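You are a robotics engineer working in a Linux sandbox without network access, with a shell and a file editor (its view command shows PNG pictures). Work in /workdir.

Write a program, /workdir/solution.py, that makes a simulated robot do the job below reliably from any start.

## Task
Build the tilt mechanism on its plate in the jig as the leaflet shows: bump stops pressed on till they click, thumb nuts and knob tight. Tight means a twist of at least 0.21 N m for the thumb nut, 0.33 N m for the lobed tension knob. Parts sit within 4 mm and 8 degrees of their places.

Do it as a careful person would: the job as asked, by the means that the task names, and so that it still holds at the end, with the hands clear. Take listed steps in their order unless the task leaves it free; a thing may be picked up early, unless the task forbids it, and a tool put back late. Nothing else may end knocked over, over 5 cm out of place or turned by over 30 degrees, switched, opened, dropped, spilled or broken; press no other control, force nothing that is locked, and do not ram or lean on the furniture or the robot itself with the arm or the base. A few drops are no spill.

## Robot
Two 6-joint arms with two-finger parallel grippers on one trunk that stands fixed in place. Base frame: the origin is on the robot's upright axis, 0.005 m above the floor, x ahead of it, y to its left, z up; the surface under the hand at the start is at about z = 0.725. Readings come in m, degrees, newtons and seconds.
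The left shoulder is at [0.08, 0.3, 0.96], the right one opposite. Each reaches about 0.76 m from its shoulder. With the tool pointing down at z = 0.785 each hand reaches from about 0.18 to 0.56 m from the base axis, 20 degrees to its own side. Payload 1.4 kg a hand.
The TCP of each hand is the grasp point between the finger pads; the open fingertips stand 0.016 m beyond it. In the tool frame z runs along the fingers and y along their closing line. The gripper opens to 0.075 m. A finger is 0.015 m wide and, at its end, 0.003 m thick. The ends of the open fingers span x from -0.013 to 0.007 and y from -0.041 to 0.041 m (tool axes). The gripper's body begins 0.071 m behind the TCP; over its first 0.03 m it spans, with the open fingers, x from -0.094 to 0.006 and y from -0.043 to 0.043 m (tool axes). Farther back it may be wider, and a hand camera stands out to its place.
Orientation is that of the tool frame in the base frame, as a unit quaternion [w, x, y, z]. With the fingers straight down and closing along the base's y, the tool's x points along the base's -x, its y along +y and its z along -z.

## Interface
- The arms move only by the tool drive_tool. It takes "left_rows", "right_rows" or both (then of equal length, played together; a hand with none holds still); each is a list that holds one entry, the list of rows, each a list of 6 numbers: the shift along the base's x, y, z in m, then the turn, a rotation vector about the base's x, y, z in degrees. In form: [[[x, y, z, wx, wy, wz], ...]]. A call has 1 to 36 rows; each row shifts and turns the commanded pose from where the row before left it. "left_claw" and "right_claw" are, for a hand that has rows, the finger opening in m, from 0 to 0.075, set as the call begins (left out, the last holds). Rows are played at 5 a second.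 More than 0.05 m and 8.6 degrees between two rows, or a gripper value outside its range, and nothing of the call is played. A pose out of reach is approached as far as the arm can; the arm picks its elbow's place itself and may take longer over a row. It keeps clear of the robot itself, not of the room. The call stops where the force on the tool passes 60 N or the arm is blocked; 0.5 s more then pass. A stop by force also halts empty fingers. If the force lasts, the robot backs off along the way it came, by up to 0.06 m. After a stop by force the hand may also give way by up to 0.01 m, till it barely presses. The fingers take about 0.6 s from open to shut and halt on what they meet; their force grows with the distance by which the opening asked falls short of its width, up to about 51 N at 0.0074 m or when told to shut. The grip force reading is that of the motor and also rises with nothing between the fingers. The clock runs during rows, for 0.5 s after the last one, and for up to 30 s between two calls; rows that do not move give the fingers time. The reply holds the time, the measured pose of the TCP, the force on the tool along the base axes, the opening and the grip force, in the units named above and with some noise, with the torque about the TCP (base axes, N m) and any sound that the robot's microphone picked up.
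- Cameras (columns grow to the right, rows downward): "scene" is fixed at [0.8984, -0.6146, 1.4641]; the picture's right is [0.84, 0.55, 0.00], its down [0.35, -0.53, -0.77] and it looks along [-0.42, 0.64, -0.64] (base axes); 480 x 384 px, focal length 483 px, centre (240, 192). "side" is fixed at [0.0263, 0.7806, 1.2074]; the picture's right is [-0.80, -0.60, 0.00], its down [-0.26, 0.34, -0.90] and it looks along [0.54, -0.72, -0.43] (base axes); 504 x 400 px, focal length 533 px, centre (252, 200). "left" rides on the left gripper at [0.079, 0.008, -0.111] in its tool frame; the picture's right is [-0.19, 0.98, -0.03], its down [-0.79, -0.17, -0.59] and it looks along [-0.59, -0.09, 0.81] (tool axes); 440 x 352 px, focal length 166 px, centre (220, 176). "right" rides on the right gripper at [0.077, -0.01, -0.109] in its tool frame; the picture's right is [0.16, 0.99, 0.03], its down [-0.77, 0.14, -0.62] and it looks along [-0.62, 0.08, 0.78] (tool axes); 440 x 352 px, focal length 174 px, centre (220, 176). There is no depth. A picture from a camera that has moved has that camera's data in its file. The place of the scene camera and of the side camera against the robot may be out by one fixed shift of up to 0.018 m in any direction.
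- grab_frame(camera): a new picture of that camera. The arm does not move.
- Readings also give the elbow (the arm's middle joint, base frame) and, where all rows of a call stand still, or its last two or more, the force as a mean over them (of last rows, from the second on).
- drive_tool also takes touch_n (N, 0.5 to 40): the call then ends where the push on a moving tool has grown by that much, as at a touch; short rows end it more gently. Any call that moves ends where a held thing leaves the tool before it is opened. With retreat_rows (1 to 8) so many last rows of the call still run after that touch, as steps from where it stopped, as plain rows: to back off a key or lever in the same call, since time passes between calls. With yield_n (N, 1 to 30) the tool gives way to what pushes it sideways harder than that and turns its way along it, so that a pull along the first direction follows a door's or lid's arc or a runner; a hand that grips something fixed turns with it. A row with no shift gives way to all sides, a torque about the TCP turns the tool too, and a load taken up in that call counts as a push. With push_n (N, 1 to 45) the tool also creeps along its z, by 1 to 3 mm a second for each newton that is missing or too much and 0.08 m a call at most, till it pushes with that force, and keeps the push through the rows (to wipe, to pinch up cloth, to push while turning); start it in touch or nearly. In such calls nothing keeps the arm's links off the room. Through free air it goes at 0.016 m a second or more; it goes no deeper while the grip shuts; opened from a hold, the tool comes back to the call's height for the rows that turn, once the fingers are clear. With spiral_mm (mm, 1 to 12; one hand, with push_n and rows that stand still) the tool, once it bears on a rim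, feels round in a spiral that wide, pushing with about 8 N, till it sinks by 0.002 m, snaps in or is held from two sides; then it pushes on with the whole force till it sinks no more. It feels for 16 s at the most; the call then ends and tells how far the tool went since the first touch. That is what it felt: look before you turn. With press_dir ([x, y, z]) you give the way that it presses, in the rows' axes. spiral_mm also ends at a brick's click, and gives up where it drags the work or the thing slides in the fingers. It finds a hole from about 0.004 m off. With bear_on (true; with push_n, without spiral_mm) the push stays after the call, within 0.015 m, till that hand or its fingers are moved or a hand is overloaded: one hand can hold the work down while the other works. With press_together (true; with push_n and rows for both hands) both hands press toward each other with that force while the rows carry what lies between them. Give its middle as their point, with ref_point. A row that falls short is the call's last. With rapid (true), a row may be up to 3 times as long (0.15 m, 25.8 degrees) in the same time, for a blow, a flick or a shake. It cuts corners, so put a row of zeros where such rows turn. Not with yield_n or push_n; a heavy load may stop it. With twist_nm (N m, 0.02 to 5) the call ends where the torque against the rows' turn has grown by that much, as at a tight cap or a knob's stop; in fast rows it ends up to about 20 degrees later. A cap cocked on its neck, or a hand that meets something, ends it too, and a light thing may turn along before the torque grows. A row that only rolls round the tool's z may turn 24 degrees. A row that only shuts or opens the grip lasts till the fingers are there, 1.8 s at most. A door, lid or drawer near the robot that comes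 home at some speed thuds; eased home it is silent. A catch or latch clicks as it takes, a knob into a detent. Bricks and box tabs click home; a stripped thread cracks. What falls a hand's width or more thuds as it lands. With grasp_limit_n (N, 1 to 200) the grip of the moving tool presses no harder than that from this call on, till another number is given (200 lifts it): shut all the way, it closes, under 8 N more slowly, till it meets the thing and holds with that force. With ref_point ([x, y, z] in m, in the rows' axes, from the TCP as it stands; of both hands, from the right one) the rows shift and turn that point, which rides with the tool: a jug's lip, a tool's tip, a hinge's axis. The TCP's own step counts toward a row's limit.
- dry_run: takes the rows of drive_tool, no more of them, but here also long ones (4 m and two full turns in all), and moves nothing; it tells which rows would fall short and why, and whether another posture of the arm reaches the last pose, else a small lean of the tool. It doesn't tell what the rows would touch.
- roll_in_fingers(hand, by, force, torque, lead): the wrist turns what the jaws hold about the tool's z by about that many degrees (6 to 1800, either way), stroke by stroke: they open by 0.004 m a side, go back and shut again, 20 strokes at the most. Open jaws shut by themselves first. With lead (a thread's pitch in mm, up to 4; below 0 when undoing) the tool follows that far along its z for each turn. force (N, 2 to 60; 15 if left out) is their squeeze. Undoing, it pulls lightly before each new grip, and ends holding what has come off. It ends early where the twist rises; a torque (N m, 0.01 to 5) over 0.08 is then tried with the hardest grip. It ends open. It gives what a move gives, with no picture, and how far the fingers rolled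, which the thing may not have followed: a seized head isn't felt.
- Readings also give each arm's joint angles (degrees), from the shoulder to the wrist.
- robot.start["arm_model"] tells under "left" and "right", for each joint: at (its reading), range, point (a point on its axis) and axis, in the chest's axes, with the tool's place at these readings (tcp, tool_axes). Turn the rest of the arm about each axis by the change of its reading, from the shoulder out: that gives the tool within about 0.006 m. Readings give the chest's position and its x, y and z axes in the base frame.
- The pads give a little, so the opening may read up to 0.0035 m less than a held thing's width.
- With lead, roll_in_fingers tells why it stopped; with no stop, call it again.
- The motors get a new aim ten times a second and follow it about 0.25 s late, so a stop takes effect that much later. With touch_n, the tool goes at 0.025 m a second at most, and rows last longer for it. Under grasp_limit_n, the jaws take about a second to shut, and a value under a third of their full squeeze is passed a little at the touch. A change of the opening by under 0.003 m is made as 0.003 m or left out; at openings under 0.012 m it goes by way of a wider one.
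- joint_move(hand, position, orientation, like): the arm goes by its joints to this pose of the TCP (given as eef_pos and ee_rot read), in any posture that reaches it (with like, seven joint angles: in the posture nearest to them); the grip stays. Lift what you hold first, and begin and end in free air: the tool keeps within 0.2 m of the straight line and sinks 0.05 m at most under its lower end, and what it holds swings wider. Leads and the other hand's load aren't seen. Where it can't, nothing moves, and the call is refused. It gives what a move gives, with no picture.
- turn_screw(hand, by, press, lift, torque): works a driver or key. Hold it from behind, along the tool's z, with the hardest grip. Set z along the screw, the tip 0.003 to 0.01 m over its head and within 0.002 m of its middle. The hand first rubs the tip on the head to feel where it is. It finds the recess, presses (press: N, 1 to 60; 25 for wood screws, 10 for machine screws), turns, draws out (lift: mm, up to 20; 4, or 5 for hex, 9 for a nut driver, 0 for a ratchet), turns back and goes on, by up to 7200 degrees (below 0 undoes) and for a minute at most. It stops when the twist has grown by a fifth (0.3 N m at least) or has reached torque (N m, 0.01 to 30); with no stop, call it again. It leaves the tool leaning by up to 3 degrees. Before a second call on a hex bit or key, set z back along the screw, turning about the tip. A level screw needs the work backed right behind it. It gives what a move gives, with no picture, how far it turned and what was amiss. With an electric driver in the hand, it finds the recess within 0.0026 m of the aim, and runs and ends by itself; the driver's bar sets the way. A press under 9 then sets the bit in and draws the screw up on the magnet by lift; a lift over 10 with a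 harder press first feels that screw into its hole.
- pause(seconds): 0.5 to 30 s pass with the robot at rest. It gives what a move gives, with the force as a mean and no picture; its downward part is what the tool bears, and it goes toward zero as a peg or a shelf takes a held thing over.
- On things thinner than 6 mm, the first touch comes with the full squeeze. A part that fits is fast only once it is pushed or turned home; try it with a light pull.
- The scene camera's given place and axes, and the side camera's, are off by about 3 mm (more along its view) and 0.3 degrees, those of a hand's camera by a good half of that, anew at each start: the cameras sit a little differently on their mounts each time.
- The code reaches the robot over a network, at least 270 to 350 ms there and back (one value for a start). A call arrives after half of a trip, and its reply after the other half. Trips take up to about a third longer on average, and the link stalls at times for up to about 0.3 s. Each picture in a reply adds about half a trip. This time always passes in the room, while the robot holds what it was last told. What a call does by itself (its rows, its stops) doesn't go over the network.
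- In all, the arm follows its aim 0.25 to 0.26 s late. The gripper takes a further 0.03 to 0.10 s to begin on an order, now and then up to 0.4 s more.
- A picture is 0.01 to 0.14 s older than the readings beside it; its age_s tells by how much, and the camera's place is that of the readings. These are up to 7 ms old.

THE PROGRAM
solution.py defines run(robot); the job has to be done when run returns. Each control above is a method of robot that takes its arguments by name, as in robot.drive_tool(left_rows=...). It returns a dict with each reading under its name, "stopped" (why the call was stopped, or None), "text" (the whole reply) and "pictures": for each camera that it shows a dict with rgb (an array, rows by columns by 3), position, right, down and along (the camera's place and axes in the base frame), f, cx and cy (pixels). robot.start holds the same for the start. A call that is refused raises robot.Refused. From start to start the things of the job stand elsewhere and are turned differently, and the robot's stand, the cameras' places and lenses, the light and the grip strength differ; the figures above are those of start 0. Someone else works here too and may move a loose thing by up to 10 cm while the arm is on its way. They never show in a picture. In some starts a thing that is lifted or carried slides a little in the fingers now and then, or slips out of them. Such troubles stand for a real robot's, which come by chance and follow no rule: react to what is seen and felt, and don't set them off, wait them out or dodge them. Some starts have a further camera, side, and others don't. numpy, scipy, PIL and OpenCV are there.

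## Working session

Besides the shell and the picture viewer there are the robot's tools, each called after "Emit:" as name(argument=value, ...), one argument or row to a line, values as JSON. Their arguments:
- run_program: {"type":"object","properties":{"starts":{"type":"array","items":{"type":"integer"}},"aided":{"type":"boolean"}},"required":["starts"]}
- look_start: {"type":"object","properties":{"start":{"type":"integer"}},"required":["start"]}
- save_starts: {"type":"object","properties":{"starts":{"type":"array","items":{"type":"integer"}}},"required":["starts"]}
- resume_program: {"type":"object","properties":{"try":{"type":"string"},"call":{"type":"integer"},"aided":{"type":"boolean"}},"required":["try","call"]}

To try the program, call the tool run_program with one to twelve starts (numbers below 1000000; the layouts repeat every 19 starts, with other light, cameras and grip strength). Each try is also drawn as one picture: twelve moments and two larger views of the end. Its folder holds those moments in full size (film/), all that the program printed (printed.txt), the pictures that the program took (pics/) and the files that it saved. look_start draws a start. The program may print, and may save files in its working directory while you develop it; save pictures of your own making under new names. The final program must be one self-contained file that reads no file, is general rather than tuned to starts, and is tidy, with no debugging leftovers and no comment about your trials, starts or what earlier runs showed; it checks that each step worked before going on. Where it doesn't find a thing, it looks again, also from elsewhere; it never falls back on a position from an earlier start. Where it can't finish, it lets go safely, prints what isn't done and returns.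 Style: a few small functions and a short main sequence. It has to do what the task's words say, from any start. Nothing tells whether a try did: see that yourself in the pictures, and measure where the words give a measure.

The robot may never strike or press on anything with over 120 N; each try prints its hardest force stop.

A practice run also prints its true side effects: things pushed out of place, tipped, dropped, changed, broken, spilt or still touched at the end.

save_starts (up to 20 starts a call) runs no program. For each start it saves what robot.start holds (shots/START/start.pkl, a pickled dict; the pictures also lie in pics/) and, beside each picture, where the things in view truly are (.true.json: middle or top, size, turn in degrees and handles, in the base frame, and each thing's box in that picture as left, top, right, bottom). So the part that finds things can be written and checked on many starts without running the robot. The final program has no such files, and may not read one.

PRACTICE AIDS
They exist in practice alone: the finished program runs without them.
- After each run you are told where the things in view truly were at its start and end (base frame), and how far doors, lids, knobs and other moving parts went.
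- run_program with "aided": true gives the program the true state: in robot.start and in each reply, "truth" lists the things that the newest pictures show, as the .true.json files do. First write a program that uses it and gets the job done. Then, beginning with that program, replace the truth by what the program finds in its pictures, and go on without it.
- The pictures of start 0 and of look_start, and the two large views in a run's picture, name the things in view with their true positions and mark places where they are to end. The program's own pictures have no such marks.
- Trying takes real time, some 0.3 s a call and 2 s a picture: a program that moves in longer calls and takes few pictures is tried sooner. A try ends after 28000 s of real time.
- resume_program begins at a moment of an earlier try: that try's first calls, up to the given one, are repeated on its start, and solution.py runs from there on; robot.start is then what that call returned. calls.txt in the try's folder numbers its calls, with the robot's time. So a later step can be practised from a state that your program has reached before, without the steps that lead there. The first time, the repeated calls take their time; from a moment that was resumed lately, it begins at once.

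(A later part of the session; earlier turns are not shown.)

```bash
cd /workdir && sed -n 1575,2030p solution.py; ls tmp/dry_start3; tail -5 tmp/dry_start3/*.txt
```

```text
def feel_hold(bench, hand, lifted=True):
    """Look how the part sits in the fingers: it can slide sideways or, once lifted, downward, and the cover can turn."""
    if hand.gap < 3:
        raise Failed(f"the {hand.part.kind.name} has slipped out")
    view, kind = bench.look(hand).without([LONG_STUD_SOLID]), hand.part.kind
    pad, start = hand.pose @ shift(PAD), hand.pose @ hand.hold

    def slipped(steps):
        return np.array([pad @ nudge(step) @ inv(pad) @ start for step in steps])
    slips = [np.r_[-pad[2, :3] if lifted else np.cross(pad[2, :3], Y) * 0.6, 0, 0, 0]]
    slips += [np.r_[0, 0, 0, hand.hold[:3, 2]]] * (kind is COVER)
    for slip in slips[::-1]:
        starts = slipped(np.outer(np.r_[0, -12:13] if slip[3:].any() else np.r_[0, -5:9], slip))
        scores = edge_scores(kind.shape, starts, np.zeros((1, 3)), [view])[:, 0]
        start = starts[scores.argmax() * (scores.max() > max(scores[0] + 0.15, 0.3))]
    spread = step_between(start, slipped(np.r_[np.diag([0.4, 0.2, 0.3, 0.5, 1.5, 0.5]), 1.5 * np.array(slips)]))
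    hand.hold = inv(hand.pose) @ fit_shape(kind.shape, start, [view], spread.T @ spread)[0]


def find_under(bench, hand, part):
    """Look for a part under the hand, where it is thought to lie; returns the view."""
    before, view = copy(part), bench.look(hand)
    part.score, part.pose = locate(part, view)
    if part.score < min(part.kind.sure_score / 2, 0.3):
        bench.lose(part, before)
        raise Failed(f"the {part.kind.name} is not where it was")
    if norm(part.middle - before.middle) > 6 or norm(turn_of(part.pose @ inv(before.pose))) > 9:
        raise Failed(f"the {part.kind.name} lies otherwise than thought")
    return view


def take(bench, way, part):
    """Find a part under the hand, take it the planned way and lift it a little."""
    hand, kind, before = way.hand, part.kind, copy(part)
    gap = opening(hand, bench.ground(part), way.grasp, way.width)
    bench.travel(hand, raised(way.grasp, HOVER), gap)
    view = find_under(bench, hand, part)
    grasp = shift((part.middle - before.middle) * [1, 1, 0]) @ way.grasp
    hand.home_in(raised(grasp, 24), (gap - way.width) / 5)
    hand.land(raised(grasp, 6), speed=30)
    part.pose = kind.nearest_twin(settle(kind, part.pose, [view, bench.look(hand)])[1], before.pose)
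    hand.home_in(shift((part.middle - before.middle) * [1, 1, 0]) @ way.grasp, 1.2)
    hand.go(rest=4, gap=0)
    if not (-9.5 if kind is STOP else -5.5) < hand.gap - way.width < 2.5:
        hand.go(rest=2, gap=gap)
        raise Failed(f"the {kind.name} is not between the fingers")
    hand.part, hand.hold = part, centred(inv(hand.pose) @ part.pose, way.hold, kind)
    feel_hold(bench, hand, lifted=False)
    hand.droop_doubt = 2
    hand.move(raised(hand.pose, 25), speed=50)


def centred(hold, planned, kind):
    """The hold once the pads have drawn the part to their middle and squared it up."""
    pad = carry(inv(planned), PAD)
    line = hold[:3, :3] @ planned[1, :3]
    if kind.round and abs(planned[1, 2]) < 0.5:
        line = unit(Y - hold[1, 2] * hold[:3, 2])
    square = turn(np.degrees(np.cross(line * np.sign(line[1]), Y)))
    at = carry(hold, pad)
    return shift(at * [1, 0, 1]) @ square @ shift(-at) @ hold


def let_go(hand, width):
    """Ease off, open the fingers and rise from the part."""
    if hand.part:
        hand.part.pose, hand.part = hand.pose @ hand.hold, None
    tool = hand.pose
    hand.go(raised(tool, -1), speed=40)
    hand.go(rest=2, gap=width + 8)
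    hand.droop_doubt = 2
    hand.land(raised(tool, 25), speed=40)
    hand.go(raised(tool, HOVER), gap=width + 24)


def set_aside(bench, way):
    """Put the held part down on its spot."""
    hand, part = way.hand, way.hand.part
    bench.travel(hand, raised(way.goal @ inv(hand.hold), 15))
    feel_hold(bench, hand)
    tool = way.goal @ inv(hand.hold)
    hand.home_in(raised(tool, 4), 2)
    hand.go(raised(tool, -2.5), speed=15)
    let_go(hand, way.width)
    rests = np.array([part.kind.nearest_twin(rest, part.pose) for rest in part.rests])
    part.pose = rests[likeness_of(rests, part.pose).argmax()]
    part.score, part.pose = locate(part, bench.look(hand))


def put_back(bench, way):
    """Free the hand of a part that could not be fitted; one that has slipped out is to be looked for."""
    with suppress(Failed):
        if way.hand.gap > 3:
            set_aside(bench, way._replace(goal=way.grasp @ way.hold))
    if way.hand.part:
        bench.lose(way.hand.part)
        let_go(way.hand, way.width)


def rake_in(bench, way, part):
    """Lay the shut fingers on a part that is too far off to grip, and draw it nearer."""
    hand, before = way.hand, part.middle
    bench.travel(hand, raised(way.grasp, 30), gap=0)
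    find_under(bench, hand, part)
    start, end = shift((part.middle - before) * [1, 1, 0]) @ np.array([way.grasp, way.goal])
    hand.home_in(raised(start, 10), 3)
    hand.land(raised(start, -5))
    path = hand.path([start, end], 25)
    hand.follow(path, hand.bearing(path, LIGHT))
    hand.move(raised(end, 60))
    bench.lose(part)


def peg_way(bench, hand, ends):
    """The best hold on a peg or stud on the hand's side of the jig, far from its middle, for moving it to these poses."""
    ground, ways = bench.ground(), []
    for x, y in THIN_PEGS + THICK_PEGS + STUDS:
        if y * hand.shoulder[1] > 0:
            peg = bench.with_failures(Part(PEG, shift([x, y, 0])))
            ways += [way._replace(cost=way.cost + (200 / y) ** 2 + strain(hand, ends @ way.grasp).clip(0, 99).max())
                     for way in all_picks([hand], ground, peg)[:100]]
    if not ways:
        raise Failed("the jig can't be reached")
    return cheapest(ways)


def grips_peg(bench, way):
    hand, gap = way.hand, opening(way.hand, bench.ground(), way.grasp, way.width)
    hand.parked = False
    bench.cross(hand, raised(way.grasp, 25), gap, exact=True)
    bench.look(hand)
    hand.home_in(way.grasp, 2)
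    hand.go(rest=3, gap=0)
    bench.failures.append(way.grasp)
    return hand.gap > 3


def drag_jig(hands, end):
    """Lead the hands that hold the jig on by turns, each pulling the harder the more it trails; returns where the jig got to."""
    starts = poses = np.array([hand.pose for hand in hands])
    pulls = 3 * unit(place_of(end @ starts - starts))
    for stage in paced(np.array([np.eye(4), end]), 70) + [end] * 12:
        for hand, goal, pull in zip(hands, stage @ starts, pulls):
            path = hand.path([goal], 30)
            hand.follow(path, hand.bearing(path, 1, pull - LIGHT * Z))
        poses = np.array([hand.pose for hand in hands])
        pulls = np.clip(pulls + np.clip(place_of(stage @ starts - poses) * [0.09, 0.09, 0], -1.5, 1.5), -13, 13)
        if np.abs(place_of(end @ starts - poses)[:, :2]).max() < 6 or min(hand.gap for hand in hands) < 3:
            break
    before, after = place_of(np.array([starts, poses])) * [1, 1, 0]
    return shift(after.mean(0)) @ turn(Z, heading_of(after[0] - after[1]) - heading_of(before[0] - before[1])) @ shift(-before.mean(0))


def slide_jig(bench, places):
    """Slide the jig to each x, y and heading, by a peg in each hand."""
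    belief, bench.stale = bench.belief, True
    targets = np.array([shift([x, y, belief.mean[2]]) @ turn(Z, heading) for x, y, heading in places])
    for legs in (targets, targets[-1:], targets[-1:]):
        ways = [peg_way(bench, hand, belief.to_jig(legs)) for hand in bench.hands]
        bench.clear_hands()
        if all([grips_peg(bench, way) for way in ways]):
            for target in legs:
                belief.move_jig(drag_jig(bench.hands, belief.to_jig(target)), 5)
        for hand in bench.hands:
            let_go(hand, 16)
            bench.look(hand)
        if norm((belief.mean[[0, 1, 3]] - places[-1]) * [1, 0.7, 4]) < 22:
            bench.failures = []
            return
    raise Failed("the jig does not slide to its place")


# ---------------------------------------------------------------- fitting

PECKS = plan_points(np.arange(-4, 4.1, 0.5), np.arange(-4, 4.1, 0.5), 0).reshape(-1, 3)
# The mean of so many readings of the twist has to pass the torque by so much, as the joints' friction shows in them.
TWIST_MARGINS = {1: 0.25, 3: 0.12, 8: 0.06}


def offset_from(hand, goal):
    return place_of(hand.pose @ hand.hold - goal)


def is_down(hand, goal, height):
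    """Whether the part is still held, in line with its goal and less than this height over it."""
    offset = offset_from(hand, goal)
    return hand.gap > 3 and norm(offset[:2]) < 4.5 and offset[2] < height


def pecks(bench, hand, seat, goal):
    """Press the held part on the rim of its seat again and again, each time where the way in is most likely to be."""
    odds = 1 / (2 + np.sum(PECKS ** 2, 1)) ** 2
    bench.travel(hand, raised(goal @ inv(hand.hold), seat.rim + 12))
    for attempt in range(12):
        feel_hold(bench, hand)
        tool = shift(PECKS[odds.argmax()]) @ goal @ inv(hand.hold)
        hand.home_in(raised(tool, seat.rim + 4))
        hand.land(raised(tool, seat.rim - 1.5))
        odds *= 1 - 0.8 * np.exp(-np.sum((PECKS - offset_from(hand, goal))[:, :2] ** 2, 1) / 1.2)
        hand.press(min(seat.force, 6), radius=(0, 3, 5)[attempt % 3])
        yield tool
        hand.go(raised(tool, seat.rim + 9), speed=50)
        bench.belief.doubt_jig(0.5)
    raise Failed(f"the {hand.part.kind.name} does not go on")


def lower(hand, goal, tool, height):
    """Bring the held part down in stages to this height over its goal, rubbing it off any shoulder that it catches on."""
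    for _ in range(6):
        stage = max(offset_from(hand, goal)[2] - 20, height)
        hand.land(raised(tool, stage), speed=30)
        if offset_from(hand, goal)[2] > stage + 6.5:
            hand.go(raised(tool, offset_from(hand, goal)[2] - 1), speed=50)
            hand.press(LIGHT, radius=4)
        elif stage == height:
            return


def push_down(hand, seat, goal, tool):
    """Lower a part that is over its rim and press it home; tells whether it got there."""
    lower(hand, goal, tool, -1.5)
    hand.press(seat.force)
    return is_down(hand, goal, min(seat.rim / 2.5, 5))


def swing_cover(bench, hand, seat):
    """Swing the cover round the long stud till its other holes find their studs; returns the tool's pose for its seat."""
    lower(hand, seat.pose, seat.pose @ inv(hand.hold), 20)
    feel_hold(bench, hand)
    for angle in (0, 0.6, -0.6, 0, 1.2, -1.2, 1.8, -1.8):
        tool = shift([*LONG_STUD, 0]) @ turn(Z, angle) @ inv(shift([*LONG_STUD, 0])) @ seat.pose @ inv(hand.hold)
        hand.land(raised(tool, 18), speed=30)
        hand.land(raised(tool, 10))
        hand.press(seat.force)
        if is_down(hand, seat.pose, 9):
            return tool
    raise Failed("the cover does not find its studs")


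def slide_on(bench, hand, seat, goal):
    """Get the held part over the rim of its seat and down to its goal."""
    for tool in pecks(bench, hand, seat, goal):
        if seat.force > 6 and not is_down(hand, goal, seat.rim - 2.5):
            hand.press(seat.force)
        if not is_down(hand, goal, seat.rim - 2.5):
            continue
        if seat.kind is COVER:
            tool = swing_cover(bench, hand, seat)
        if push_down(hand, seat, goal, tool):
            return


def press_till_click(hand, forces):
    for force in forces:
        if "snap" not in hand.heard:
            hand.press(force, shake=force < 25)
    return "snap" in hand.heard


def click_home(bench, hand, part, seat):
    """Press a bump stop that stands on its peg with the shut fingertips till it clicks."""
    top = poke(hand, bench.ground(part), carry(seat.pose, seat.kind.size * Z))
    for _ in range(3):
        bench.travel(hand, raised(top, 25), gap=0)
        bench.look(hand)
        hand.home_in(raised(top, 4))
        hand.go(raised(top, -3), speed=10)
        clicked = press_till_click(hand, (35, 45, 53))
        hand.go(raised(top, HOVER), speed=60)
        if clicked:
            return
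    raise Failed("the bump stop does not click")


def arc_path(hand, tools):
    return paced(np.array([hand.aim] + [hand.belief.reading(hand.side, tool) for tool in tools]), 60)


def start_thread(bench, hand, seat, tools):
    """Set the held nut or knob on its stud and turn it till it holds against a light pull."""
    goal = seat.pose @ turn(Z, heading_of((tools[0] @ hand.hold)[:3, 0]))
    for tool in pecks(bench, hand, seat, goal):
        arc = tools @ inv(tools[0]) @ raised(tool, offset_from(hand, goal)[2] - 1)
        path = arc_path(hand, arc)
        hand.follow(path, hand.bearing(path, 3))
        hand.land(arc[-1])
        low = offset_from(hand, goal)[2]
        hand.land(raised(arc[-1], 11), speed=25)
        if offset_from(hand, goal)[2] < min(low + 4, seat.rim + 0.5):
            hand.go(raised(arc[-1], 1.5), speed=30)
            hand.part.pose, hand.part = hand.pose @ hand.hold, None
            return
        hand.follow(arc_path(hand, raised(arc[::-1], 11)))


def feels_tight(hand, tools, torque):
    """Turn on in small steps; tells whether the twist stays clearly over this torque."""
    twists = []
    for tool in tools:
        hand.go(tool)
        twists.append(hand.read("ft_torque")[2])
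        if any(sum(twists[-count:]) > count * (torque + margin) for count, margin in TWIST_MARGINS.items()):
            return True
    return False


def tighten(bench, hand, seat, tools):
    """Turn a nut or knob down its thread, stroke by stroke; once it resists, try with a new grip whether it is tight."""
    torque, resists = TORQUES[seat.kind], False
    for _ in range(1200 // len(tools)):
        way_back = tools[likeness_of(tools, hand.pose).argmax()::-1]
        hand.glide([hand.aim] * 3 + arc_path(hand, way_back), gap=seat.kind.size[0] + 11)
        bench.look(hand)
        if norm(place_of(hand.pose - tools[0])) > 2:
            hand.home_in(tools[0], 2)
        hand.go(rest=3, gap=0)
        if hand.gap < seat.kind.size[0] / 2:
            break
        if resists and feels_tight(hand, tools[1:9], torque):
            return
        through = hand.follow(arc_path(hand, tools[8 * resists:]), twist_nm=torque + 0.04)
        resists = not through or hand.read("ft_torque")[2] > torque
    let_go(hand, seat.kind.size[0])
    raise Failed(f"the {seat.kind.name} does not get tight")


def insert(bench, way, seat):
    """Put the held part on its seat and make it fast."""
    hand, part = way.hand, way.hand.part
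    hand.heard = ""
    if part.kind in TORQUES:
        tools = stroke(hand, bench.ground(part), seat)
        start_thread(bench, hand, seat, tools)
        tighten(bench, hand, seat, tools)
    else:
        slide_on(bench, hand, seat, way.goal)
    fast = part.kind is not STOP or press_till_click(hand, (15, 22))
    let_go(hand, way.width)
    if not fast:
        click_home(bench, hand, part, seat)
    part.fitted, part.pose = True, way.goal
    bench.look(hand)


# ---------------------------------------------------------------- the job

WORK_PLACE = np.array([398., 0, 0])


def move_part(bench, part, seat=None):
    """Make one move with a part, toward its seat or just to where it can stand; tells whether there was one to try."""
    rest = bench.ground(part)
    way, last = plan(bench.hands, rest, bench.with_failures(part), seat)
    rake = raking_way(bench.hands, rest, part) if seat and way.cost + 2 * len(part.failures) > 10 else Way()
    way = cheapest([way, rake])
    if not way.hand:
        return False
    part.moves += 1
    try:
        if way is rake:
            rake_in(bench, way, part)
        elif last and seat:
            take(bench, way, part)
            insert(bench, way, seat)
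        else:
            take(bench, way, part)
            set_aside(bench, way)
    except Failed as reason:
        print(f"Trying anew: {reason}.")
        bench.failures.append(way.grasp)
        if way.hand.part:
            put_back(bench, way)
        elif part in bench.parts and len(part.failures) % 3 == 2:
            bench.lose(part, part)
    return True


def in_lane(part):
    """Whether a part lies on the table between the jig and the robot."""
    return part.middle[0] < -120 and abs(part.middle[1]) < 500


def clear_lane(bench):
    """Lift onto the jig what lies in its way, then stand up what would roll when it is pulled."""
    for _ in range(40):
        while bench.stale or bench.surveys < 2 and bench.missing(*EASIEST_FIRST):
            bench.survey()
        parts = [part for part in bench.loose() if part.moves < 6 and (in_lane(part) or part.kind.round and part.lying)]
        if not any(move_part(bench, part) for part in sorted(parts, key=lambda part: part.lying)):
            return


def draw_jig_near(bench):
    """Pull the jig to where the hands can work upright on it, and ease it off what it may have pushed along."""
    clear_lane(bench)
    pushing = bench.missing(*EASIEST_FIRST) > 0 or any(map(in_lane, bench.parts))
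    slide_jig(bench, [WORK_PLACE - 26 * X] * pushing + [WORK_PLACE])


def neighbours(bench, part, distance):
    """The other loose parts that come this close to a part, as seen from above, and are worth another move."""
    def outline(part):
        return carry(part.pose, part.kind.shape.points)[:, :2]
    return [other for other in bench.loose()
            if other is not part and other.moves < 6 and norm(outline(other)[:, None] - outline(part), axis=-1).min() < distance]


def make_room(bench, part):
    """Move a neighbour of a part that can't be taken; failing that, nudge the part with the jig and look anew."""
    if not any(move_part(bench, other) for other in neighbours(bench, part, 45)):
        bench.ghosts.append(part)
        slide_jig(bench, [WORK_PLACE + 28 * unit(part.middle * [3, 1, 0]), WORK_PLACE])


def fit(bench, seat):
    """Get a part onto its seat, in as many moves as it takes."""
    last_survey = bench.surveys + 5
    for _ in range(16):
        if bench.stale and bench.surveys < last_survey:
            bench.survey()
        parts = sorted((part for part in bench.loose() if part.kind is seat.kind), key=lambda part: norm(part.middle - place_of(seat.pose)))
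        in_way = [part for part in neighbours(bench, Part(seat.kind, seat.pose), 8) if part not in parts]
        if not parts:
            bench.stale = True
        elif not any(move_part(bench, part) for part in in_way) and not any(move_part(bench, part, seat) for part in parts):
            make_room(bench, parts[0])
        if any(part.fitted for part in parts):
            return
    raise Failed(f"a {seat.kind.name} could not be fitted")


def assemble(bench):
    draw_jig_near(bench)
    for seat in SEATS:
        fit(bench, seat)


def return_jig(bench):
    """Push the jig back to where it lay, stopping a little short of the leaflet."""
    if bench.home is not None:
        slide_jig(bench, [(bench.home[0, 3] - 18, bench.home[1, 3], turn_of(bench.home)[2])])


def run(robot):
    bench = Bench(robot)
    for step in (assemble, return_jig, Bench.clear_hands):
        try:
            step(bench)
        except (Failed, robot.Refused) as reason:
            print(f"Not done: {reason}.")
    for seat in SEATS[sum(part.fitted for part in bench.parts):]:
        print(f"Not fitted: a {seat.kind.name}.")
calls.pkl
ck_pulled.pkl
ck_s0.pkl
ck_s1.pkl
ck_s10.pkl
ck_s11.pkl
ck_s12.pkl
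ck_s13.pkl
ck_s14.pkl
ck_s15.pkl
ck_s16.pkl
ck_s17.pkl
ck_s18.pkl
ck_s2.pkl
ck_s3.pkl
ck_s4.pkl
ck_s5.pkl
ck_s6.pkl
ck_s7.pkl
ck_s8.pkl
ck_s9.pkl
ck_survey.pkl
log.txt
views.pkl
 881  1916    r land 9r [  95.  -310.6   35. ] err [ 0.  0. -0. -0. -0. -0.] F [-0. -1. -0.] gap 24.0   
 882  1918    r go 1r [  95.  -310.6   49.9] err [ 0.  0. -0. -0. -0. -0.] F [-0. -1. -0.] gap 40.0   
 883  1918   look 0 [0. 0. 0. 0. 0. 0.]
 884  1923 l cross 20r [-241.7  389.8  193.9] err [-0.  -0.   0.1  0.   0.  -0. ] F [ 1. -1.  1.] gap 40.0   
 885  1926 r cross 12r [-212.4 -487.   193.8] err [-0. -0. -0. -0.  0.  0.] F [-0. -1. -0.] gap 40.0   
```

```bash
cd /workdir && cp solution.py old/solution_028.py && rm -rf old/src_028 && cp -r src old/src_028 && df -h /workdir | tail -1 && free -m
```

```text
/dev/vda        252G   13G   69G  16% /
               total        used        free      shared  buff/cache   available
Mem:            3984         395        3493          13         373        3589
Swap:              0           0           0
```

Emit:
run_program(
  starts=[110,111,112,113,114,115,116,117,118,119],
)

```text
start 110: the program ran to its end; ended at 2759 s after 1120 calls; force stops 0; side effects: none; picture: runs/028_start110/film.png
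truly, at the start (base frame, m): saddle bush middle [0.616, 0.308, 0.743], turned -88.0 degrees; saddle bush middle [0.406, 0.189, 0.743], turned -101.0 degrees; pivot pin middle [0.455, 0.31, 0.75], turned 95.0 degrees; small spring middle [0.646, 0.339, 0.739], turned 148.0 degrees; height lever rod middle [0.515, 0.371, 0.75], turned -85.0 degrees; spacer sleeve middle [0.428, 0.267, 0.747], turned 47.0 degrees; spacer sleeve middle [0.562, 0.324, 0.747], turned 54.0 degrees; spacer sleeve middle [0.629, 0.207, 0.747], turned 16.0 degrees; spacer sleeve middle [0.64, 0.256, 0.747], turned -102.0 degrees; mechanism cover middle [0.539, -0.2, 0.758], turned -78.0 degrees; tension spring middle [0.647, -0.024, 0.751], turned -94.0 degrees; thrust disc middle [0.627, -0.186, 0.742], turned -85.0 degrees; bump stop middle [0.488, 0.211, 0.74], turned 134.0 degrees; bump stop middle [0.4, 0.152, 0.74], turned -64.0 degrees; thumb nut middle [0.439, -0.208, 0.738], turned 119.0 degrees; thumb nut middle [0.698, -0.263, 0.738], turned 165.0 degrees
truly, at the end (base frame, m): saddle bush middle [0.469, 0.034, 0.748], turned -85.0 degrees; saddle bush middle [0.526, 0.039, 0.748], turned -85.0 degrees; pivot pin middle [0.498, 0.037, 0.752], turned 95.0 degrees; small spring middle [0.495, 0.064, 0.743], turned 100.0 degrees; height lever rod middle [0.542, 0.079, 0.752], turned -85.0 degrees; spacer sleeve middle [0.464, 0.115, 0.75], turned 51.0 degrees; spacer sleeve middle [0.518, 0.12, 0.75], turned 129.0 degrees; spacer sleeve middle [0.478, -0.046, 0.75], turned 152.0 degrees; spacer sleeve middle [0.531, -0.041, 0.75], turned 62.0 degrees; mechanism cover middle [0.498, 0.037, 0.779], turned -85.0 degrees; tension spring middle [0.499, 0.003, 0.788], turned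 121.0 degrees; thrust disc middle [0.501, 0.003, 0.811], turned 125.0 degrees; bump stop middle [0.53, 0.005, 0.746], turned 14.0 degrees; bump stop middle [0.472, 0.0, 0.746], turned 128.0 degrees; thumb nut middle [0.518, 0.119, 0.775], turned 114.0 degrees; thumb nut middle [0.532, -0.041, 0.775], turned 126.0 degrees

start 111: the program ran to its end; ended at 3177 s after 1277 calls; force stops 0; side effects: none; picture: runs/028_start111/film.png
truly, at the start (base frame, m): saddle bush middle [0.652, 0.227, 0.749], turned -58.0 degrees; saddle bush middle [0.381, -0.063, 0.733], turned -117.0 degrees; pivot pin middle [0.474, 0.178, 0.756], turned -90.0 degrees; small spring middle [0.553, 0.143, 0.745], turned 47.0 degrees; height lever rod middle [0.537, 0.233, 0.756], turned -90.0 degrees; spacer sleeve middle [0.615, 0.135, 0.752], turned -15.0 degrees; spacer sleeve middle [0.405, 0.043, 0.752], turned -89.0 degrees; spacer sleeve middle [0.675, -0.196, 0.752], turned 38.0 degrees; spacer sleeve middle [0.707, -0.089, 0.733], turned -97.0 degrees; mechanism cover middle [0.523, -0.338, 0.764], turned 97.0 degrees; tension spring middle [0.659, -0.239, 0.757], turned 142.0 degrees; thrust disc middle [0.596, -0.32, 0.748], turned -90.0 degrees; bump stop middle [0.442, 0.064, 0.746], turned 148.0 degrees; bump stop middle [0.452, 0.133, 0.746], turned 99.0 degrees; thumb nut middle [0.385, -0.235, 0.733], turned 45.0 degrees; thumb nut middle [0.404, -0.292, 0.744], turned 157.0 degrees
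truly, at the end (base frame, m): saddle bush middle [0.465, -0.094, 0.752], turned -90.0 degrees; saddle bush middle [0.521, -0.095, 0.752], turned 90.0 degrees; pivot pin middle [0.492, -0.095, 0.756], turned -90.0 degrees; height lever rod middle [0.54, -0.056, 0.758], turned -91.0 degrees; spacer sleeve middle [0.52, -0.015, 0.756], turned -155.0 degrees; spacer sleeve middle [0.519, -0.173, 0.756], turned -79.0 degrees; spacer sleeve middle [0.467, -0.173, 0.756], turned -156.0 degrees; spacer sleeve middle [0.468, -0.015, 0.756], turned 8.0 degrees; mechanism cover middle [0.494, -0.093, 0.784], turned -90.0 degrees; tension spring middle [0.492, -0.127, 0.793], turned -10.0 degrees; thrust disc middle [0.493, -0.128, 0.815], turned -148.0 degrees; bump stop middle [0.465, -0.128, 0.752], turned 120.0 degrees; bump stop middle [0.521, -0.128, 0.752], turned -121.0 degrees; thumb nut middle [0.52, -0.015, 0.78], turned 58.0 degrees; thumb nut middle [0.468, -0.015, 0.78], turned -155.0 degrees; thumb nut middle [0.519, -0.173, 0.78], turned -127.0 degrees
Trying anew: the saddle bush does not go on.

start 112: the program ran to its end; ended at 2884 s after 1156 calls; force stops 0; side effects: none; picture: runs/028_start112/film.png
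truly, at the start (base frame, m): saddle bush middle [0.383, 0.07, 0.741], turned -154.0 degrees; saddle bush middle [0.428, 0.167, 0.753], turned -155.0 degrees; pivot pin middle [0.481, 0.198, 0.76], turned 87.0 degrees; small spring middle [0.645, 0.136, 0.749], turned 121.0 degrees; height lever rod middle [0.549, 0.25, 0.76], turned -93.0 degrees; spacer sleeve middle [0.668, 0.155, 0.757], turned -129.0 degrees; spacer sleeve middle [0.437, 0.081, 0.757], turned -40.0 degrees; spacer sleeve middle [0.615, -0.076, 0.757], turned 25.0 degrees; spacer sleeve middle [0.663, -0.068, 0.757], turned 179.0 degrees; mechanism cover middle [0.487, -0.357, 0.768], turned 126.0 degrees; tension spring middle [0.579, -0.275, 0.761], turned -48.0 degrees; thrust disc middle [0.58, -0.318, 0.752], turned -93.0 degrees; bump stop middle [0.561, 0.171, 0.75], turned -89.0 degrees; bump stop middle [0.672, 0.241, 0.75], turned 118.0 degrees; thumb nut middle [0.648, -0.358, 0.748], turned -17.0 degrees; thumb nut middle [0.369, -0.146, 0.737], turned 75.0 degrees
truly, at the end (base frame, m): saddle bush middle [0.515, -0.082, 0.757], turned -94.0 degrees; saddle bush middle [0.457, -0.078, 0.757], turned -94.0 degrees; pivot pin middle [0.487, -0.08, 0.76], turned 86.0 degrees; height lever rod middle [0.537, -0.044, 0.762], turned -94.0 degrees; spacer sleeve middle [0.518, -0.001, 0.76], turned -131.0 degrees; spacer sleeve middle [0.465, 0.002, 0.76], turned -40.0 degrees; spacer sleeve middle [0.454, -0.158, 0.76], turned 3.0 degrees; spacer sleeve middle [0.508, -0.163, 0.76], turned 133.0 degrees; mechanism cover middle [0.486, -0.079, 0.789], turned -94.0 degrees; tension spring middle [0.485, -0.116, 0.798], turned 165.0 degrees; thrust disc middle [0.484, -0.114, 0.821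], turned 103.0 degrees; bump stop middle [0.455, -0.113, 0.756], turned 37.0 degrees; bump stop middle [0.513, -0.116, 0.756], turned -61.0 degrees; thumb nut middle [0.508, -0.162, 0.785], turned 106.0 degrees; thumb nut middle [0.518, -0.001, 0.785], turned -154.0 degrees; thumb nut middle [0.454, -0.159, 0.785], turned -126.0 degrees

start 113: the program ran to its end; ended at 2861 s after 1170 calls; force stops 0; side effects: none; picture: runs/028_start113/film.png
truly, at the start (base frame, m): saddle bush middle [0.347, 0.046, 0.749], turned 175.0 degrees; saddle bush middle [0.376, -0.141, 0.76], turned -137.0 degrees; pivot pin middle [0.457, 0.231, 0.768], turned -91.0 degrees; small spring middle [0.642, 0.178, 0.756], turned -108.0 degrees; height lever rod middle [0.525, 0.287, 0.768], turned -91.0 degrees; spacer sleeve middle [0.491, 0.081, 0.764], turned -58.0 degrees; spacer sleeve middle [0.52, 0.217, 0.764], turned 172.0 degrees; spacer sleeve middle [0.674, -0.108, 0.752], turned 31.0 degrees; spacer sleeve middle [0.596, 0.045, 0.764], turned -102.0 degrees; mechanism cover middle [0.476, -0.308, 0.776], turned 66.0 degrees; tension spring middle [0.63, -0.068, 0.769], turned 4.0 degrees; thrust disc middle [0.574, -0.294, 0.759], turned -91.0 degrees; bump stop middle [0.61, 0.191, 0.757], turned 97.0 degrees; bump stop middle [0.387, 0.132, 0.757], turned -128.0 degrees; thumb nut middle [0.356, -0.192, 0.744], turned -154.0 degrees; thumb nut middle [0.393, -0.25, 0.755], turned -161.0 degrees
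truly, at the end (base frame, m): saddle bush middle [0.441, -0.05, 0.764], turned 88.0 degrees; saddle bush middle [0.5, -0.052, 0.764], turned -92.0 degrees; pivot pin middle [0.47, -0.05, 0.768], turned -91.0 degrees; small spring middle [0.472, -0.023, 0.76], turned -155.0 degrees; height lever rod middle [0.522, -0.013, 0.77], turned -92.0 degrees; spacer sleeve middle [0.44, -0.133, 0.768], turned 100.0 degrees; spacer sleeve middle [0.446, 0.033, 0.768], turned 167.0 degrees; spacer sleeve middle [0.502, 0.031, 0.768], turned 71.0 degrees; spacer sleeve middle [0.496, -0.134, 0.768], turned -132.0 degrees; mechanism cover middle [0.471, -0.051, 0.797], turned -92.0 degrees; tension spring middle [0.469, -0.086, 0.806], turned -69.0 degrees; thrust disc middle [0.47, -0.087, 0.83], turned 141.0 degrees; bump stop middle [0.499, -0.088, 0.763], turned 156.0 degrees; bump stop middle [0.44, -0.085, 0.763], turned -163.0 degrees; thumb nut middle [0.501, 0.031, 0.793], turned 40.0 degrees; thumb nut middle [0.446, 0.033, 0.793], turned 126.0 degrees

start 114: the program ran to its end; ended at 3137 s after 1270 calls; force stops 0; side effects: none; picture: runs/028_start114/film.png
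truly, at the start (base frame, m): saddle bush middle [0.404, 0.28, 0.736], turned 99.0 degrees; saddle bush middle [0.613, 0.298, 0.748], turned 118.0 degrees; pivot pin middle [0.484, 0.367, 0.756], turned -86.0 degrees; small spring middle [0.414, 0.116, 0.733], turned 56.0 degrees; height lever rod middle [0.547, 0.428, 0.756], turned -86.0 degrees; spacer sleeve middle [0.539, 0.275, 0.752], turned 7.0 degrees; spacer sleeve middle [0.512, 0.227, 0.752], turned 34.0 degrees; spacer sleeve middle [0.614, 0.24, 0.752], turned 105.0 degrees; spacer sleeve middle [0.662, 0.148, 0.752], turned 53.0 degrees; mechanism cover middle [0.562, -0.205, 0.764], turned 79.0 degrees; tension spring middle [0.713, -0.093, 0.757], turned 16.0 degrees; thrust disc middle [0.65, -0.146, 0.747], turned -86.0 degrees; bump stop middle [0.483, 0.219, 0.745], turned -155.0 degrees; bump stop middle [0.431, 0.075, 0.745], turned -135.0 degrees; thumb nut middle [0.431, -0.154, 0.732], turned -64.0 degrees; thumb nut middle [0.444, -0.073, 0.744], turned 139.0 degrees
truly, at the end (base frame, m): saddle bush middle [0.539, 0.088, 0.752], turned 91.0 degrees; saddle bush middle [0.48, 0.087, 0.752], turned -89.0 degrees; pivot pin middle [0.508, 0.087, 0.756], turned -89.0 degrees; small spring middle [0.509, 0.115, 0.748], turned 51.0 degrees; height lever rod middle [0.559, 0.128, 0.758], turned -90.0 degrees; spacer sleeve middle [0.481, 0.169, 0.756], turned 5.0 degrees; spacer sleeve middle [0.483, 0.004, 0.756], turned -175.0 degrees; spacer sleeve middle [0.539, 0.005, 0.756], turned -125.0 degrees; spacer sleeve middle [0.537, 0.17, 0.756], turned 78.0 degrees; mechanism cover middle [0.511, 0.088, 0.785], turned -89.0 degrees; tension spring middle [0.511, 0.051, 0.794], turned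 -144.0 degrees; thrust disc middle [0.51, 0.051, 0.818], turned 118.0 degrees; bump stop middle [0.481, 0.051, 0.752], turned -114.0 degrees; bump stop middle [0.54, 0.052, 0.752], turned -155.0 degrees; thumb nut middle [0.539, 0.005, 0.781], turned 14.0 degrees; thumb nut middle [0.537, 0.17, 0.781], turned 20.0 degrees
Trying anew: the bump stop is not where it was.

start 115: the program ran to its end; ended at 3296 s after 1449 calls; force stops 0; side effects: none; picture: runs/028_start115/film.png
truly, at the start (base frame, m): saddle bush middle [0.549, 0.166, 0.752], turned 137.0 degrees; saddle bush middle [0.423, 0.182, 0.752], turned -71.0 degrees; pivot pin middle [0.481, 0.292, 0.759], turned 94.0 degrees; height lever rod middle [0.541, 0.35, 0.759], turned -86.0 degrees; spacer sleeve middle [0.492, 0.203, 0.756], turned -3.0 degrees; spacer sleeve middle [0.5, 0.159, 0.756], turned -175.0 degrees; spacer sleeve middle [0.692, 0.024, 0.756], turned -56.0 degrees; spacer sleeve middle [0.704, -0.084, 0.756], turned -104.0 degrees; mechanism cover middle [0.552, -0.248, 0.767], turned 92.0 degrees; tension spring middle [0.649, 0.051, 0.76], turned -95.0 degrees; thrust disc middle [0.635, -0.196, 0.751], turned -86.0 degrees; bump stop middle [0.647, 0.311, 0.749], turned -69.0 degrees; bump stop middle [0.54, 0.266, 0.749], turned -106.0 degrees; thumb nut middle [0.438, -0.177, 0.748], turned 10.0 degrees; thumb nut middle [0.46, -0.147, 0.748], turned 126.0 degrees; thumb nut middle [0.425, -0.318, 0.74], turned 95.0 degrees
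truly, at the end (base frame, m): saddle bush middle [0.545, 0.021, 0.756], turned 94.0 degrees; saddle bush middle [0.489, 0.018, 0.756], turned -86.0 degrees; pivot pin middle [0.516, 0.019, 0.759], turned 94.0 degrees; height lever rod middle [0.56, 0.06, 0.761], turned -87.0 degrees; spacer sleeve middle [0.539, 0.1, 0.759], turned 23.0 degrees; spacer sleeve middle [0.486, 0.096, 0.759], turned -15.0 degrees; spacer sleeve middle [0.549, -0.057, 0.759], turned -131.0 degrees; spacer sleeve middle [0.496, -0.061, 0.759], turned -112.0 degrees; mechanism cover middle [0.517, 0.02, 0.787], turned -86.0 degrees; tension spring middle [0.417, 0.172, 0.76], turned -23.0 degrees; thrust disc middle [0.618, -0.198, 0.751], turned -86.0 degrees; bump stop middle [0.492, -0.016, 0.755], turned -12.0 degrees; bump stop middle [0.548, -0.012, 0.755], turned -79.0 degrees; thumb nut middle [0.487, 0.096, 0.783], turned -145.0 degrees; thumb nut middle [0.539, 0.1, 0.783], turned -39.0 degrees; thumb nut middle [0.449, -0.218, 0.751], turned 118.0 degrees
Trying anew: the thumb nut is not between the fingers.
Trying anew: the thumb nut is not where it was.
Trying anew: the thumb nut does not go on.
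Trying anew: the thumb nut lies otherwise than thought.
Trying anew: the thumb nut lies otherwise than thought.
Trying anew: the thumb nut lies otherwise than thought.
Trying anew: the thumb nut lies otherwise than thought.
Trying anew: the thumb nut lies otherwise than thought.
Not done: a thumb nut could not be fitted.
Not fitted: a thumb nut.
Not fitted: a tension spring.
Not fitted: a thrust disc.
Not fitted: a tension knob.

start 116: the program ran to its end; ended at 3122 s after 1214 calls; force stops 0; side effects: none; picture: runs/028_start116/film.png
truly, at the start (base frame, m): saddle bush middle [0.415, -0.102, 0.761], turned -108.0 degrees; saddle bush middle [0.594, 0.381, 0.761], turned 106.0 degrees; pivot pin middle [0.441, 0.36, 0.769], turned 95.0 degrees; small spring middle [0.492, 0.25, 0.758], turned -90.0 degrees; height lever rod middle [0.503, 0.424, 0.769], turned -85.0 degrees; spacer sleeve middle [0.642, 0.345, 0.765], turned 101.0 degrees; spacer sleeve middle [0.436, 0.218, 0.765], turned -143.0 degrees; spacer sleeve middle [0.621, 0.255, 0.765], turned 67.0 degrees; spacer sleeve middle [0.639, 0.065, 0.765], turned -145.0 degrees; mechanism cover middle [0.527, -0.216, 0.777], turned 89.0 degrees; tension spring middle [0.645, 0.002, 0.77], turned -180.0 degrees; thrust disc middle [0.617, -0.153, 0.76], turned -85.0 degrees; bump stop middle [0.398, 0.038, 0.758], turned 92.0 degrees; bump stop middle [0.441, 0.271, 0.758], turned 24.0 degrees; thumb nut middle [0.625, -0.244, 0.757], turned -23.0 degrees; thumb nut middle [0.396, -0.154, 0.745], turned 55.0 degrees
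truly, at the end (base frame, m): saddle bush middle [0.518, 0.084, 0.765], turned -85.0 degrees; saddle bush middle [0.459, 0.079, 0.765], turned -85.0 degrees; pivot pin middle [0.487, 0.081, 0.769], turned 95.0 degrees; small spring middle [0.487, 0.11, 0.762], turned -14.0 degrees; height lever rod middle [0.534, 0.126, 0.771], turned -85.0 degrees; spacer sleeve middle [0.51, 0.167, 0.769], turned -35.0 degrees; spacer sleeve middle [0.524, 0.001, 0.769], turned -142.0 degrees; spacer sleeve middle [0.454, 0.162, 0.769], turned -99.0 degrees; spacer sleeve middle [0.469, -0.003, 0.769], turned -88.0 degrees; mechanism cover middle [0.489, 0.081, 0.799], turned -86.0 degrees; tension spring middle [0.492, 0.046, 0.808], turned 26.0 degrees; thrust disc middle [0.492, 0.046, 0.831], turned -88.0 degrees; bump stop middle [0.522, 0.048, 0.765], turned 117.0 degrees; bump stop middle [0.462, 0.043, 0.765], turned -127.0 degrees; thumb nut middle [0.454, 0.162, 0.794], turned 106.0 degrees; thumb nut middle [0.51, 0.167, 0.794], turned -64.0 degrees

start 117: the program ran to its end; ended at 2911 s after 1161 calls; force stops 0; side effects: none; picture: runs/028_start117/film.png
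truly, at the start (base frame, m): saddle bush middle [0.481, 0.227, 0.746], turned -160.0 degrees; saddle bush middle [0.403, 0.153, 0.746], turned 166.0 degrees; pivot pin middle [0.481, 0.326, 0.753], turned 88.0 degrees; small spring middle [0.683, 0.346, 0.742], turned -148.0 degrees; height lever rod middle [0.549, 0.381, 0.753], turned -92.0 degrees; spacer sleeve middle [0.672, 0.288, 0.749], turned 96.0 degrees; spacer sleeve middle [0.553, 0.236, 0.749], turned 38.0 degrees; spacer sleeve middle [0.638, 0.173, 0.749], turned -69.0 degrees; spacer sleeve middle [0.634, 0.082, 0.749], turned -102.0 degrees; mechanism cover middle [0.508, -0.223, 0.761], turned 88.0 degrees; tension spring middle [0.67, -0.126, 0.754], turned 106.0 degrees; thrust disc middle [0.594, -0.196, 0.745], turned -92.0 degrees; bump stop middle [0.379, 0.197, 0.733], turned -169.0 degrees; bump stop middle [0.422, 0.261, 0.743], turned 134.0 degrees; thumb nut middle [0.4, 0.004, 0.741], turned 102.0 degrees; thumb nut middle [0.38, -0.127, 0.729], turned -12.0 degrees
truly, at the end (base frame, m): saddle bush middle [0.46, 0.034, 0.752], turned -92.0 degrees; saddle bush middle [0.518, 0.033, 0.751], turned -92.0 degrees; pivot pin middle [0.489, 0.033, 0.755], turned 89.0 degrees; small spring middle [0.491, 0.061, 0.746], turned -13.0 degrees; height lever rod middle [0.539, 0.071, 0.755], turned -92.0 degrees; spacer sleeve middle [0.52, 0.115, 0.753], turned 96.0 degrees; spacer sleeve middle [0.514, -0.05, 0.753], turned -129.0 degrees; spacer sleeve middle [0.459, -0.048, 0.753], turned 80.0 degrees; spacer sleeve middle [0.465, 0.116, 0.753], turned -88.0 degrees; mechanism cover middle [0.489, 0.034, 0.783], turned -92.0 degrees; tension spring middle [0.488, -0.003, 0.791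], turned -70.0 degrees; thrust disc middle [0.488, -0.002, 0.815], turned 116.0 degrees; bump stop middle [0.517, -0.003, 0.749], turned -64.0 degrees; bump stop middle [0.459, -0.001, 0.749], turned -130.0 degrees; thumb nut middle [0.52, 0.115, 0.778], turned 133.0 degrees; thumb nut middle [0.465, 0.117, 0.778], turned -10.0 degrees
Trying anew: the thumb nut lies otherwise than thought.

start 118: the program ran to its end; ended at 2943 s after 1175 calls; force stops 0; side effects: none; picture: runs/028_start118/film.png
truly, at the start (base frame, m): saddle bush middle [0.427, 0.203, 0.752], turned 29.0 degrees; saddle bush middle [0.403, 0.155, 0.752], turned -93.0 degrees; pivot pin middle [0.47, 0.3, 0.76], turned -90.0 degrees; small spring middle [0.407, 0.086, 0.749], turned 146.0 degrees; height lever rod middle [0.536, 0.356, 0.76], turned -90.0 degrees; spacer sleeve middle [0.377, 0.238, 0.745], turned 29.0 degrees; spacer sleeve middle [0.531, 0.188, 0.756], turned -46.0 degrees; spacer sleeve middle [0.66, 0.184, 0.756], turned 113.0 degrees; spacer sleeve middle [0.621, -0.054, 0.756], turned 167.0 degrees; mechanism cover middle [0.494, -0.239, 0.768], turned 96.0 degrees; tension spring middle [0.646, 0.08, 0.761], turned -90.0 degrees; thrust disc middle [0.598, -0.219, 0.751], turned -90.0 degrees; bump stop middle [0.44, 0.155, 0.749], turned 126.0 degrees; bump stop middle [0.624, 0.268, 0.749], turned 179.0 degrees; thumb nut middle [0.399, -0.161, 0.748], turned 67.0 degrees; thumb nut middle [0.382, -0.029, 0.736], turned -147.0 degrees
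truly, at the end (base frame, m): saddle bush middle [0.461, 0.012, 0.756], turned 90.0 degrees; saddle bush middle [0.519, 0.012, 0.756], turned -90.0 degrees; pivot pin middle [0.49, 0.012, 0.76], turned -90.0 degrees; small spring middle [0.49, 0.04, 0.753], turned -15.0 degrees; height lever rod middle [0.538, 0.051, 0.762], turned -90.0 degrees; spacer sleeve middle [0.463, -0.071, 0.76], turned 143.0 degrees; spacer sleeve middle [0.464, 0.094, 0.76], turned -45.0 degrees; spacer sleeve middle [0.518, 0.094, 0.76], turned 30.0 degrees; spacer sleeve middle [0.518, -0.07, 0.76], turned -169.0 degrees; mechanism cover middle [0.49, 0.012, 0.789], turned -90.0 degrees; tension spring middle [0.49, -0.023, 0.798], turned -24.0 degrees; thrust disc middle [0.491, -0.023, 0.822], turned -121.0 degrees; bump stop middle [0.461, -0.023, 0.756], turned -3.0 degrees; bump stop middle [0.52, -0.023, 0.756], turned -14.0 degrees; thumb nut middle [0.463, 0.094, 0.785], turned 116.0 degrees; thumb nut middle [0.518, 0.094, 0.785], turned 14.0 degrees

start 119: the program ran to its end; ended at 3026 s after 1211 calls; force stops 0; side effects: none; picture: runs/028_start119/film.png
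truly, at the start (base frame, m): saddle bush middle [0.606, 0.326, 0.753], turned 104.0 degrees; saddle bush middle [0.457, 0.221, 0.753], turned 92.0 degrees; pivot pin middle [0.448, 0.343, 0.76], turned -88.0 degrees; small spring middle [0.403, 0.26, 0.749], turned -111.0 degrees; height lever rod middle [0.513, 0.403, 0.76], turned -88.0 degrees; spacer sleeve middle [0.635, 0.316, 0.756], turned 75.0 degrees; spacer sleeve middle [0.366, 0.153, 0.745], turned 7.0 degrees; spacer sleeve middle [0.656, -0.004, 0.756], turned 110.0 degrees; spacer sleeve middle [0.566, -0.125, 0.756], turned -102.0 degrees; mechanism cover middle [0.497, -0.231, 0.768], turned 124.0 degrees; tension spring middle [0.651, -0.089, 0.761], turned -152.0 degrees; thrust disc middle [0.6, -0.18, 0.752], turned -88.0 degrees; bump stop middle [0.399, 0.214, 0.75], turned 175.0 degrees; bump stop middle [0.392, 0.178, 0.75], turned -133.0 degrees; thumb nut middle [0.387, 0.094, 0.748], turned 57.0 degrees; thumb nut middle [0.37, -0.166, 0.736], turned 86.0 degrees
truly, at the end (base frame, m): saddle bush middle [0.446, 0.046, 0.758], turned 91.0 degrees; saddle bush middle [0.506, 0.049, 0.758], turned 92.0 degrees; pivot pin middle [0.475, 0.048, 0.762], turned -88.0 degrees; small spring middle [0.475, 0.075, 0.753], turned -35.0 degrees; height lever rod middle [0.523, 0.089, 0.763], turned -88.0 degrees; spacer sleeve middle [0.501, 0.132, 0.76], turned -136.0 degrees; spacer sleeve middle [0.445, 0.13, 0.76], turned -29.0 degrees; spacer sleeve middle [0.506, -0.035, 0.76], turned 135.0 degrees; spacer sleeve middle [0.451, -0.037, 0.76], turned -71.0 degrees; mechanism cover middle [0.476, 0.048, 0.79], turned -89.0 degrees; tension spring middle [0.477, 0.013, 0.799], turned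 59.0 degrees; thrust disc middle [0.478, 0.012, 0.823], turned -160.0 degrees; bump stop middle [0.447, 0.011, 0.756], turned 66.0 degrees; bump stop middle [0.507, 0.012, 0.756], turned -66.0 degrees; thumb nut middle [0.502, 0.132, 0.786], turned -136.0 degrees; thumb nut middle [0.446, 0.13, 0.786], turned -142.0 degrees
Trying anew: the thumb nut is not where it was.
```

```bash
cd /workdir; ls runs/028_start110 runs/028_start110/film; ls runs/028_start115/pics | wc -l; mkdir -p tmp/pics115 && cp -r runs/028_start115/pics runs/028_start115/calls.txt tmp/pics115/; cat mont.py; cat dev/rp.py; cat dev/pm
```

```text
runs/028_start110:
calls.txt
film
film.png
pics
printed.txt
solution.py

runs/028_start110/film:
00_0s.png
01_52s.png
02_152s.png
03_245s.png
04_403s.png
05_628s.png
06_960s.png
07_1180s.png
08_1466s.png
09_1806s.png
10_2343s.png
11_2759s.png
856
import sys,cv2,numpy as np,os
def mont(files,dst,cols=2,s=2.0,box=None,labels=True):
    ims=[]
    for f in files:
        im=cv2.imread(f) if isinstance(f,str) else f
        if box: im=im[box[1]:box[3],box[0]:box[2]]
        im=cv2.resize(im,None,fx=s,fy=s,interpolation=cv2.INTER_CUBIC)
        if labels and isinstance(f,str): cv2.putText(im,os.path.basename(f)[:-4],(4,16),0,0.55,(0,255,255),1)
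        ims.append(im)
    H=max(i.shape[0] for i in ims);W=max(i.shape[1] for i in ims)
    ims=[cv2.copyMakeBorder(i,0,H-i.shape[0],0,W-i.shape[1],0) for i in ims]
    while len(ims)%cols: ims.append(ims[0]*0)
    cv2.imwrite(dst,np.vstack([np.hstack(ims[i:i+cols]) for i in range(0,len(ims),cols)]))
if __name__=='__main__':
    import argparse
    p=argparse.ArgumentParser();p.add_argument('files',nargs='+');p.add_argument('-c',type=int,default=2);p.add_argument('-s',type=float,default=2);p.add_argument('-o',default='/workdir/tmp/a.png');p.add_argument('-b',type=int,nargs=4)
    a=p.parse_args();mont(a.files,a.o,a.c,a.s,a.b)
"replay the pictures of a self-contained run through the belief: rp.py START PICDIR [last]"
import sys;sys.path.insert(0,'/workdir/dev')
from data import *
from i_bench import *
import json
def replay(i,d,last=9999,each=None):
    class R: start=pickle.load(open(f'/workdir/shots/{i}/start.pkl','rb'))
    r=R();B=Bench(r);H={h.side:h for h in B.hands};out=[];gf=d+'/gaps.pkl';gaps=pickle.load(open(gf,'rb')) if os.path.exists(gf) else {};prev=0
    for f in sorted(glob.glob(d+'/*.png'),key=lambda f:int(os.path.basename(f).split('_')[0])):
        n,side=os.path.basename(f)[:-4].split('_');n=int(n)
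        if n==0 or side not in H: continue
        if n>last: break
        p=json.load(open(f[:-3]+'json'));p['rgb']=cv2.imread(f)[...,::-1].copy();h=H[side];T=camera_pose(p)@inv(h.mount)
        if n not in gaps:
            v=View(p,scaled(B.belief.seat(side,h.mount),B.belief.size));sc=[]
            for g in GAPS: sc.append(edge_scores(FS[g],np.eye(4)[None],np.zeros((1,3)),[v])[0,0])
            gaps[n]=75 if n<56 else GAPS[np.argmax(sc)]
        if n-prev>50 and n<900:
            B.belief.mean[[0,1,3]]=398,0,0;B.belief.doubt_jig(10)
        prev=n
        h.take({side+'_ee_rot':np.roll(Rotation.from_matrix(T[:3,:3]).as_quat(),1),side+'_eef_pos':place_of(T)/1e3,side+'_gripper_width':gaps[n]/1e3})
        r.grab_frame=lambda camera:{'pictures':{camera:p}}
        v=h.look([]);v.n,v.side,v.tool,v.gap,v.jig,v.err=n,side,h.pose,h.gap,B.belief.mean[:5].copy(),B.belief.errors(side).copy();out.append(v)
        if each: each(B,v)
    pickle.dump(gaps,open(gf,'wb'));return out
GAPS=list(range(0,50,2))+[54,60,66,75];FS={}
for g in GAPS:
    FS[g]=s=Shape(fingers_shown(g)[:2]);s.sharp[:]=False
if __name__=='__main__':
    V=replay(int(sys.argv[1]),sys.argv[2],int(sys.argv[3]))
    for v in V: v.hand=None
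    pickle.dump(V,open('/workdir/tmp/rp.pkl','wb'))
#!/usr/bin/env python3
"pm DIR cols K n... : crops round the fingertips of saved pictures (B=l,t,r,b for another box)"
import sys,glob,cv2,os;sys.path.insert(0,'/workdir')
from mont import mont
d,c,K=sys.argv[1:4];ims=[];l,t,r,b=eval(os.environ.get('B','120,90,320,260'))
for n in sys.argv[4:]:
    f=glob.glob('%s/%03d_*.png'%(d,int(n)))[0];im=cv2.resize(cv2.imread(f)[t:b,l:r][::-1,::-1],None,fx=float(K),fy=float(K),interpolation=cv2.INTER_CUBIC)
    cv2.putText(im,os.path.basename(f)[:-4],(4,14),0,.5,(0,255,255));ims.append(im)
mont(ims,'/workdir/tmp/a.png',int(c),1)
```

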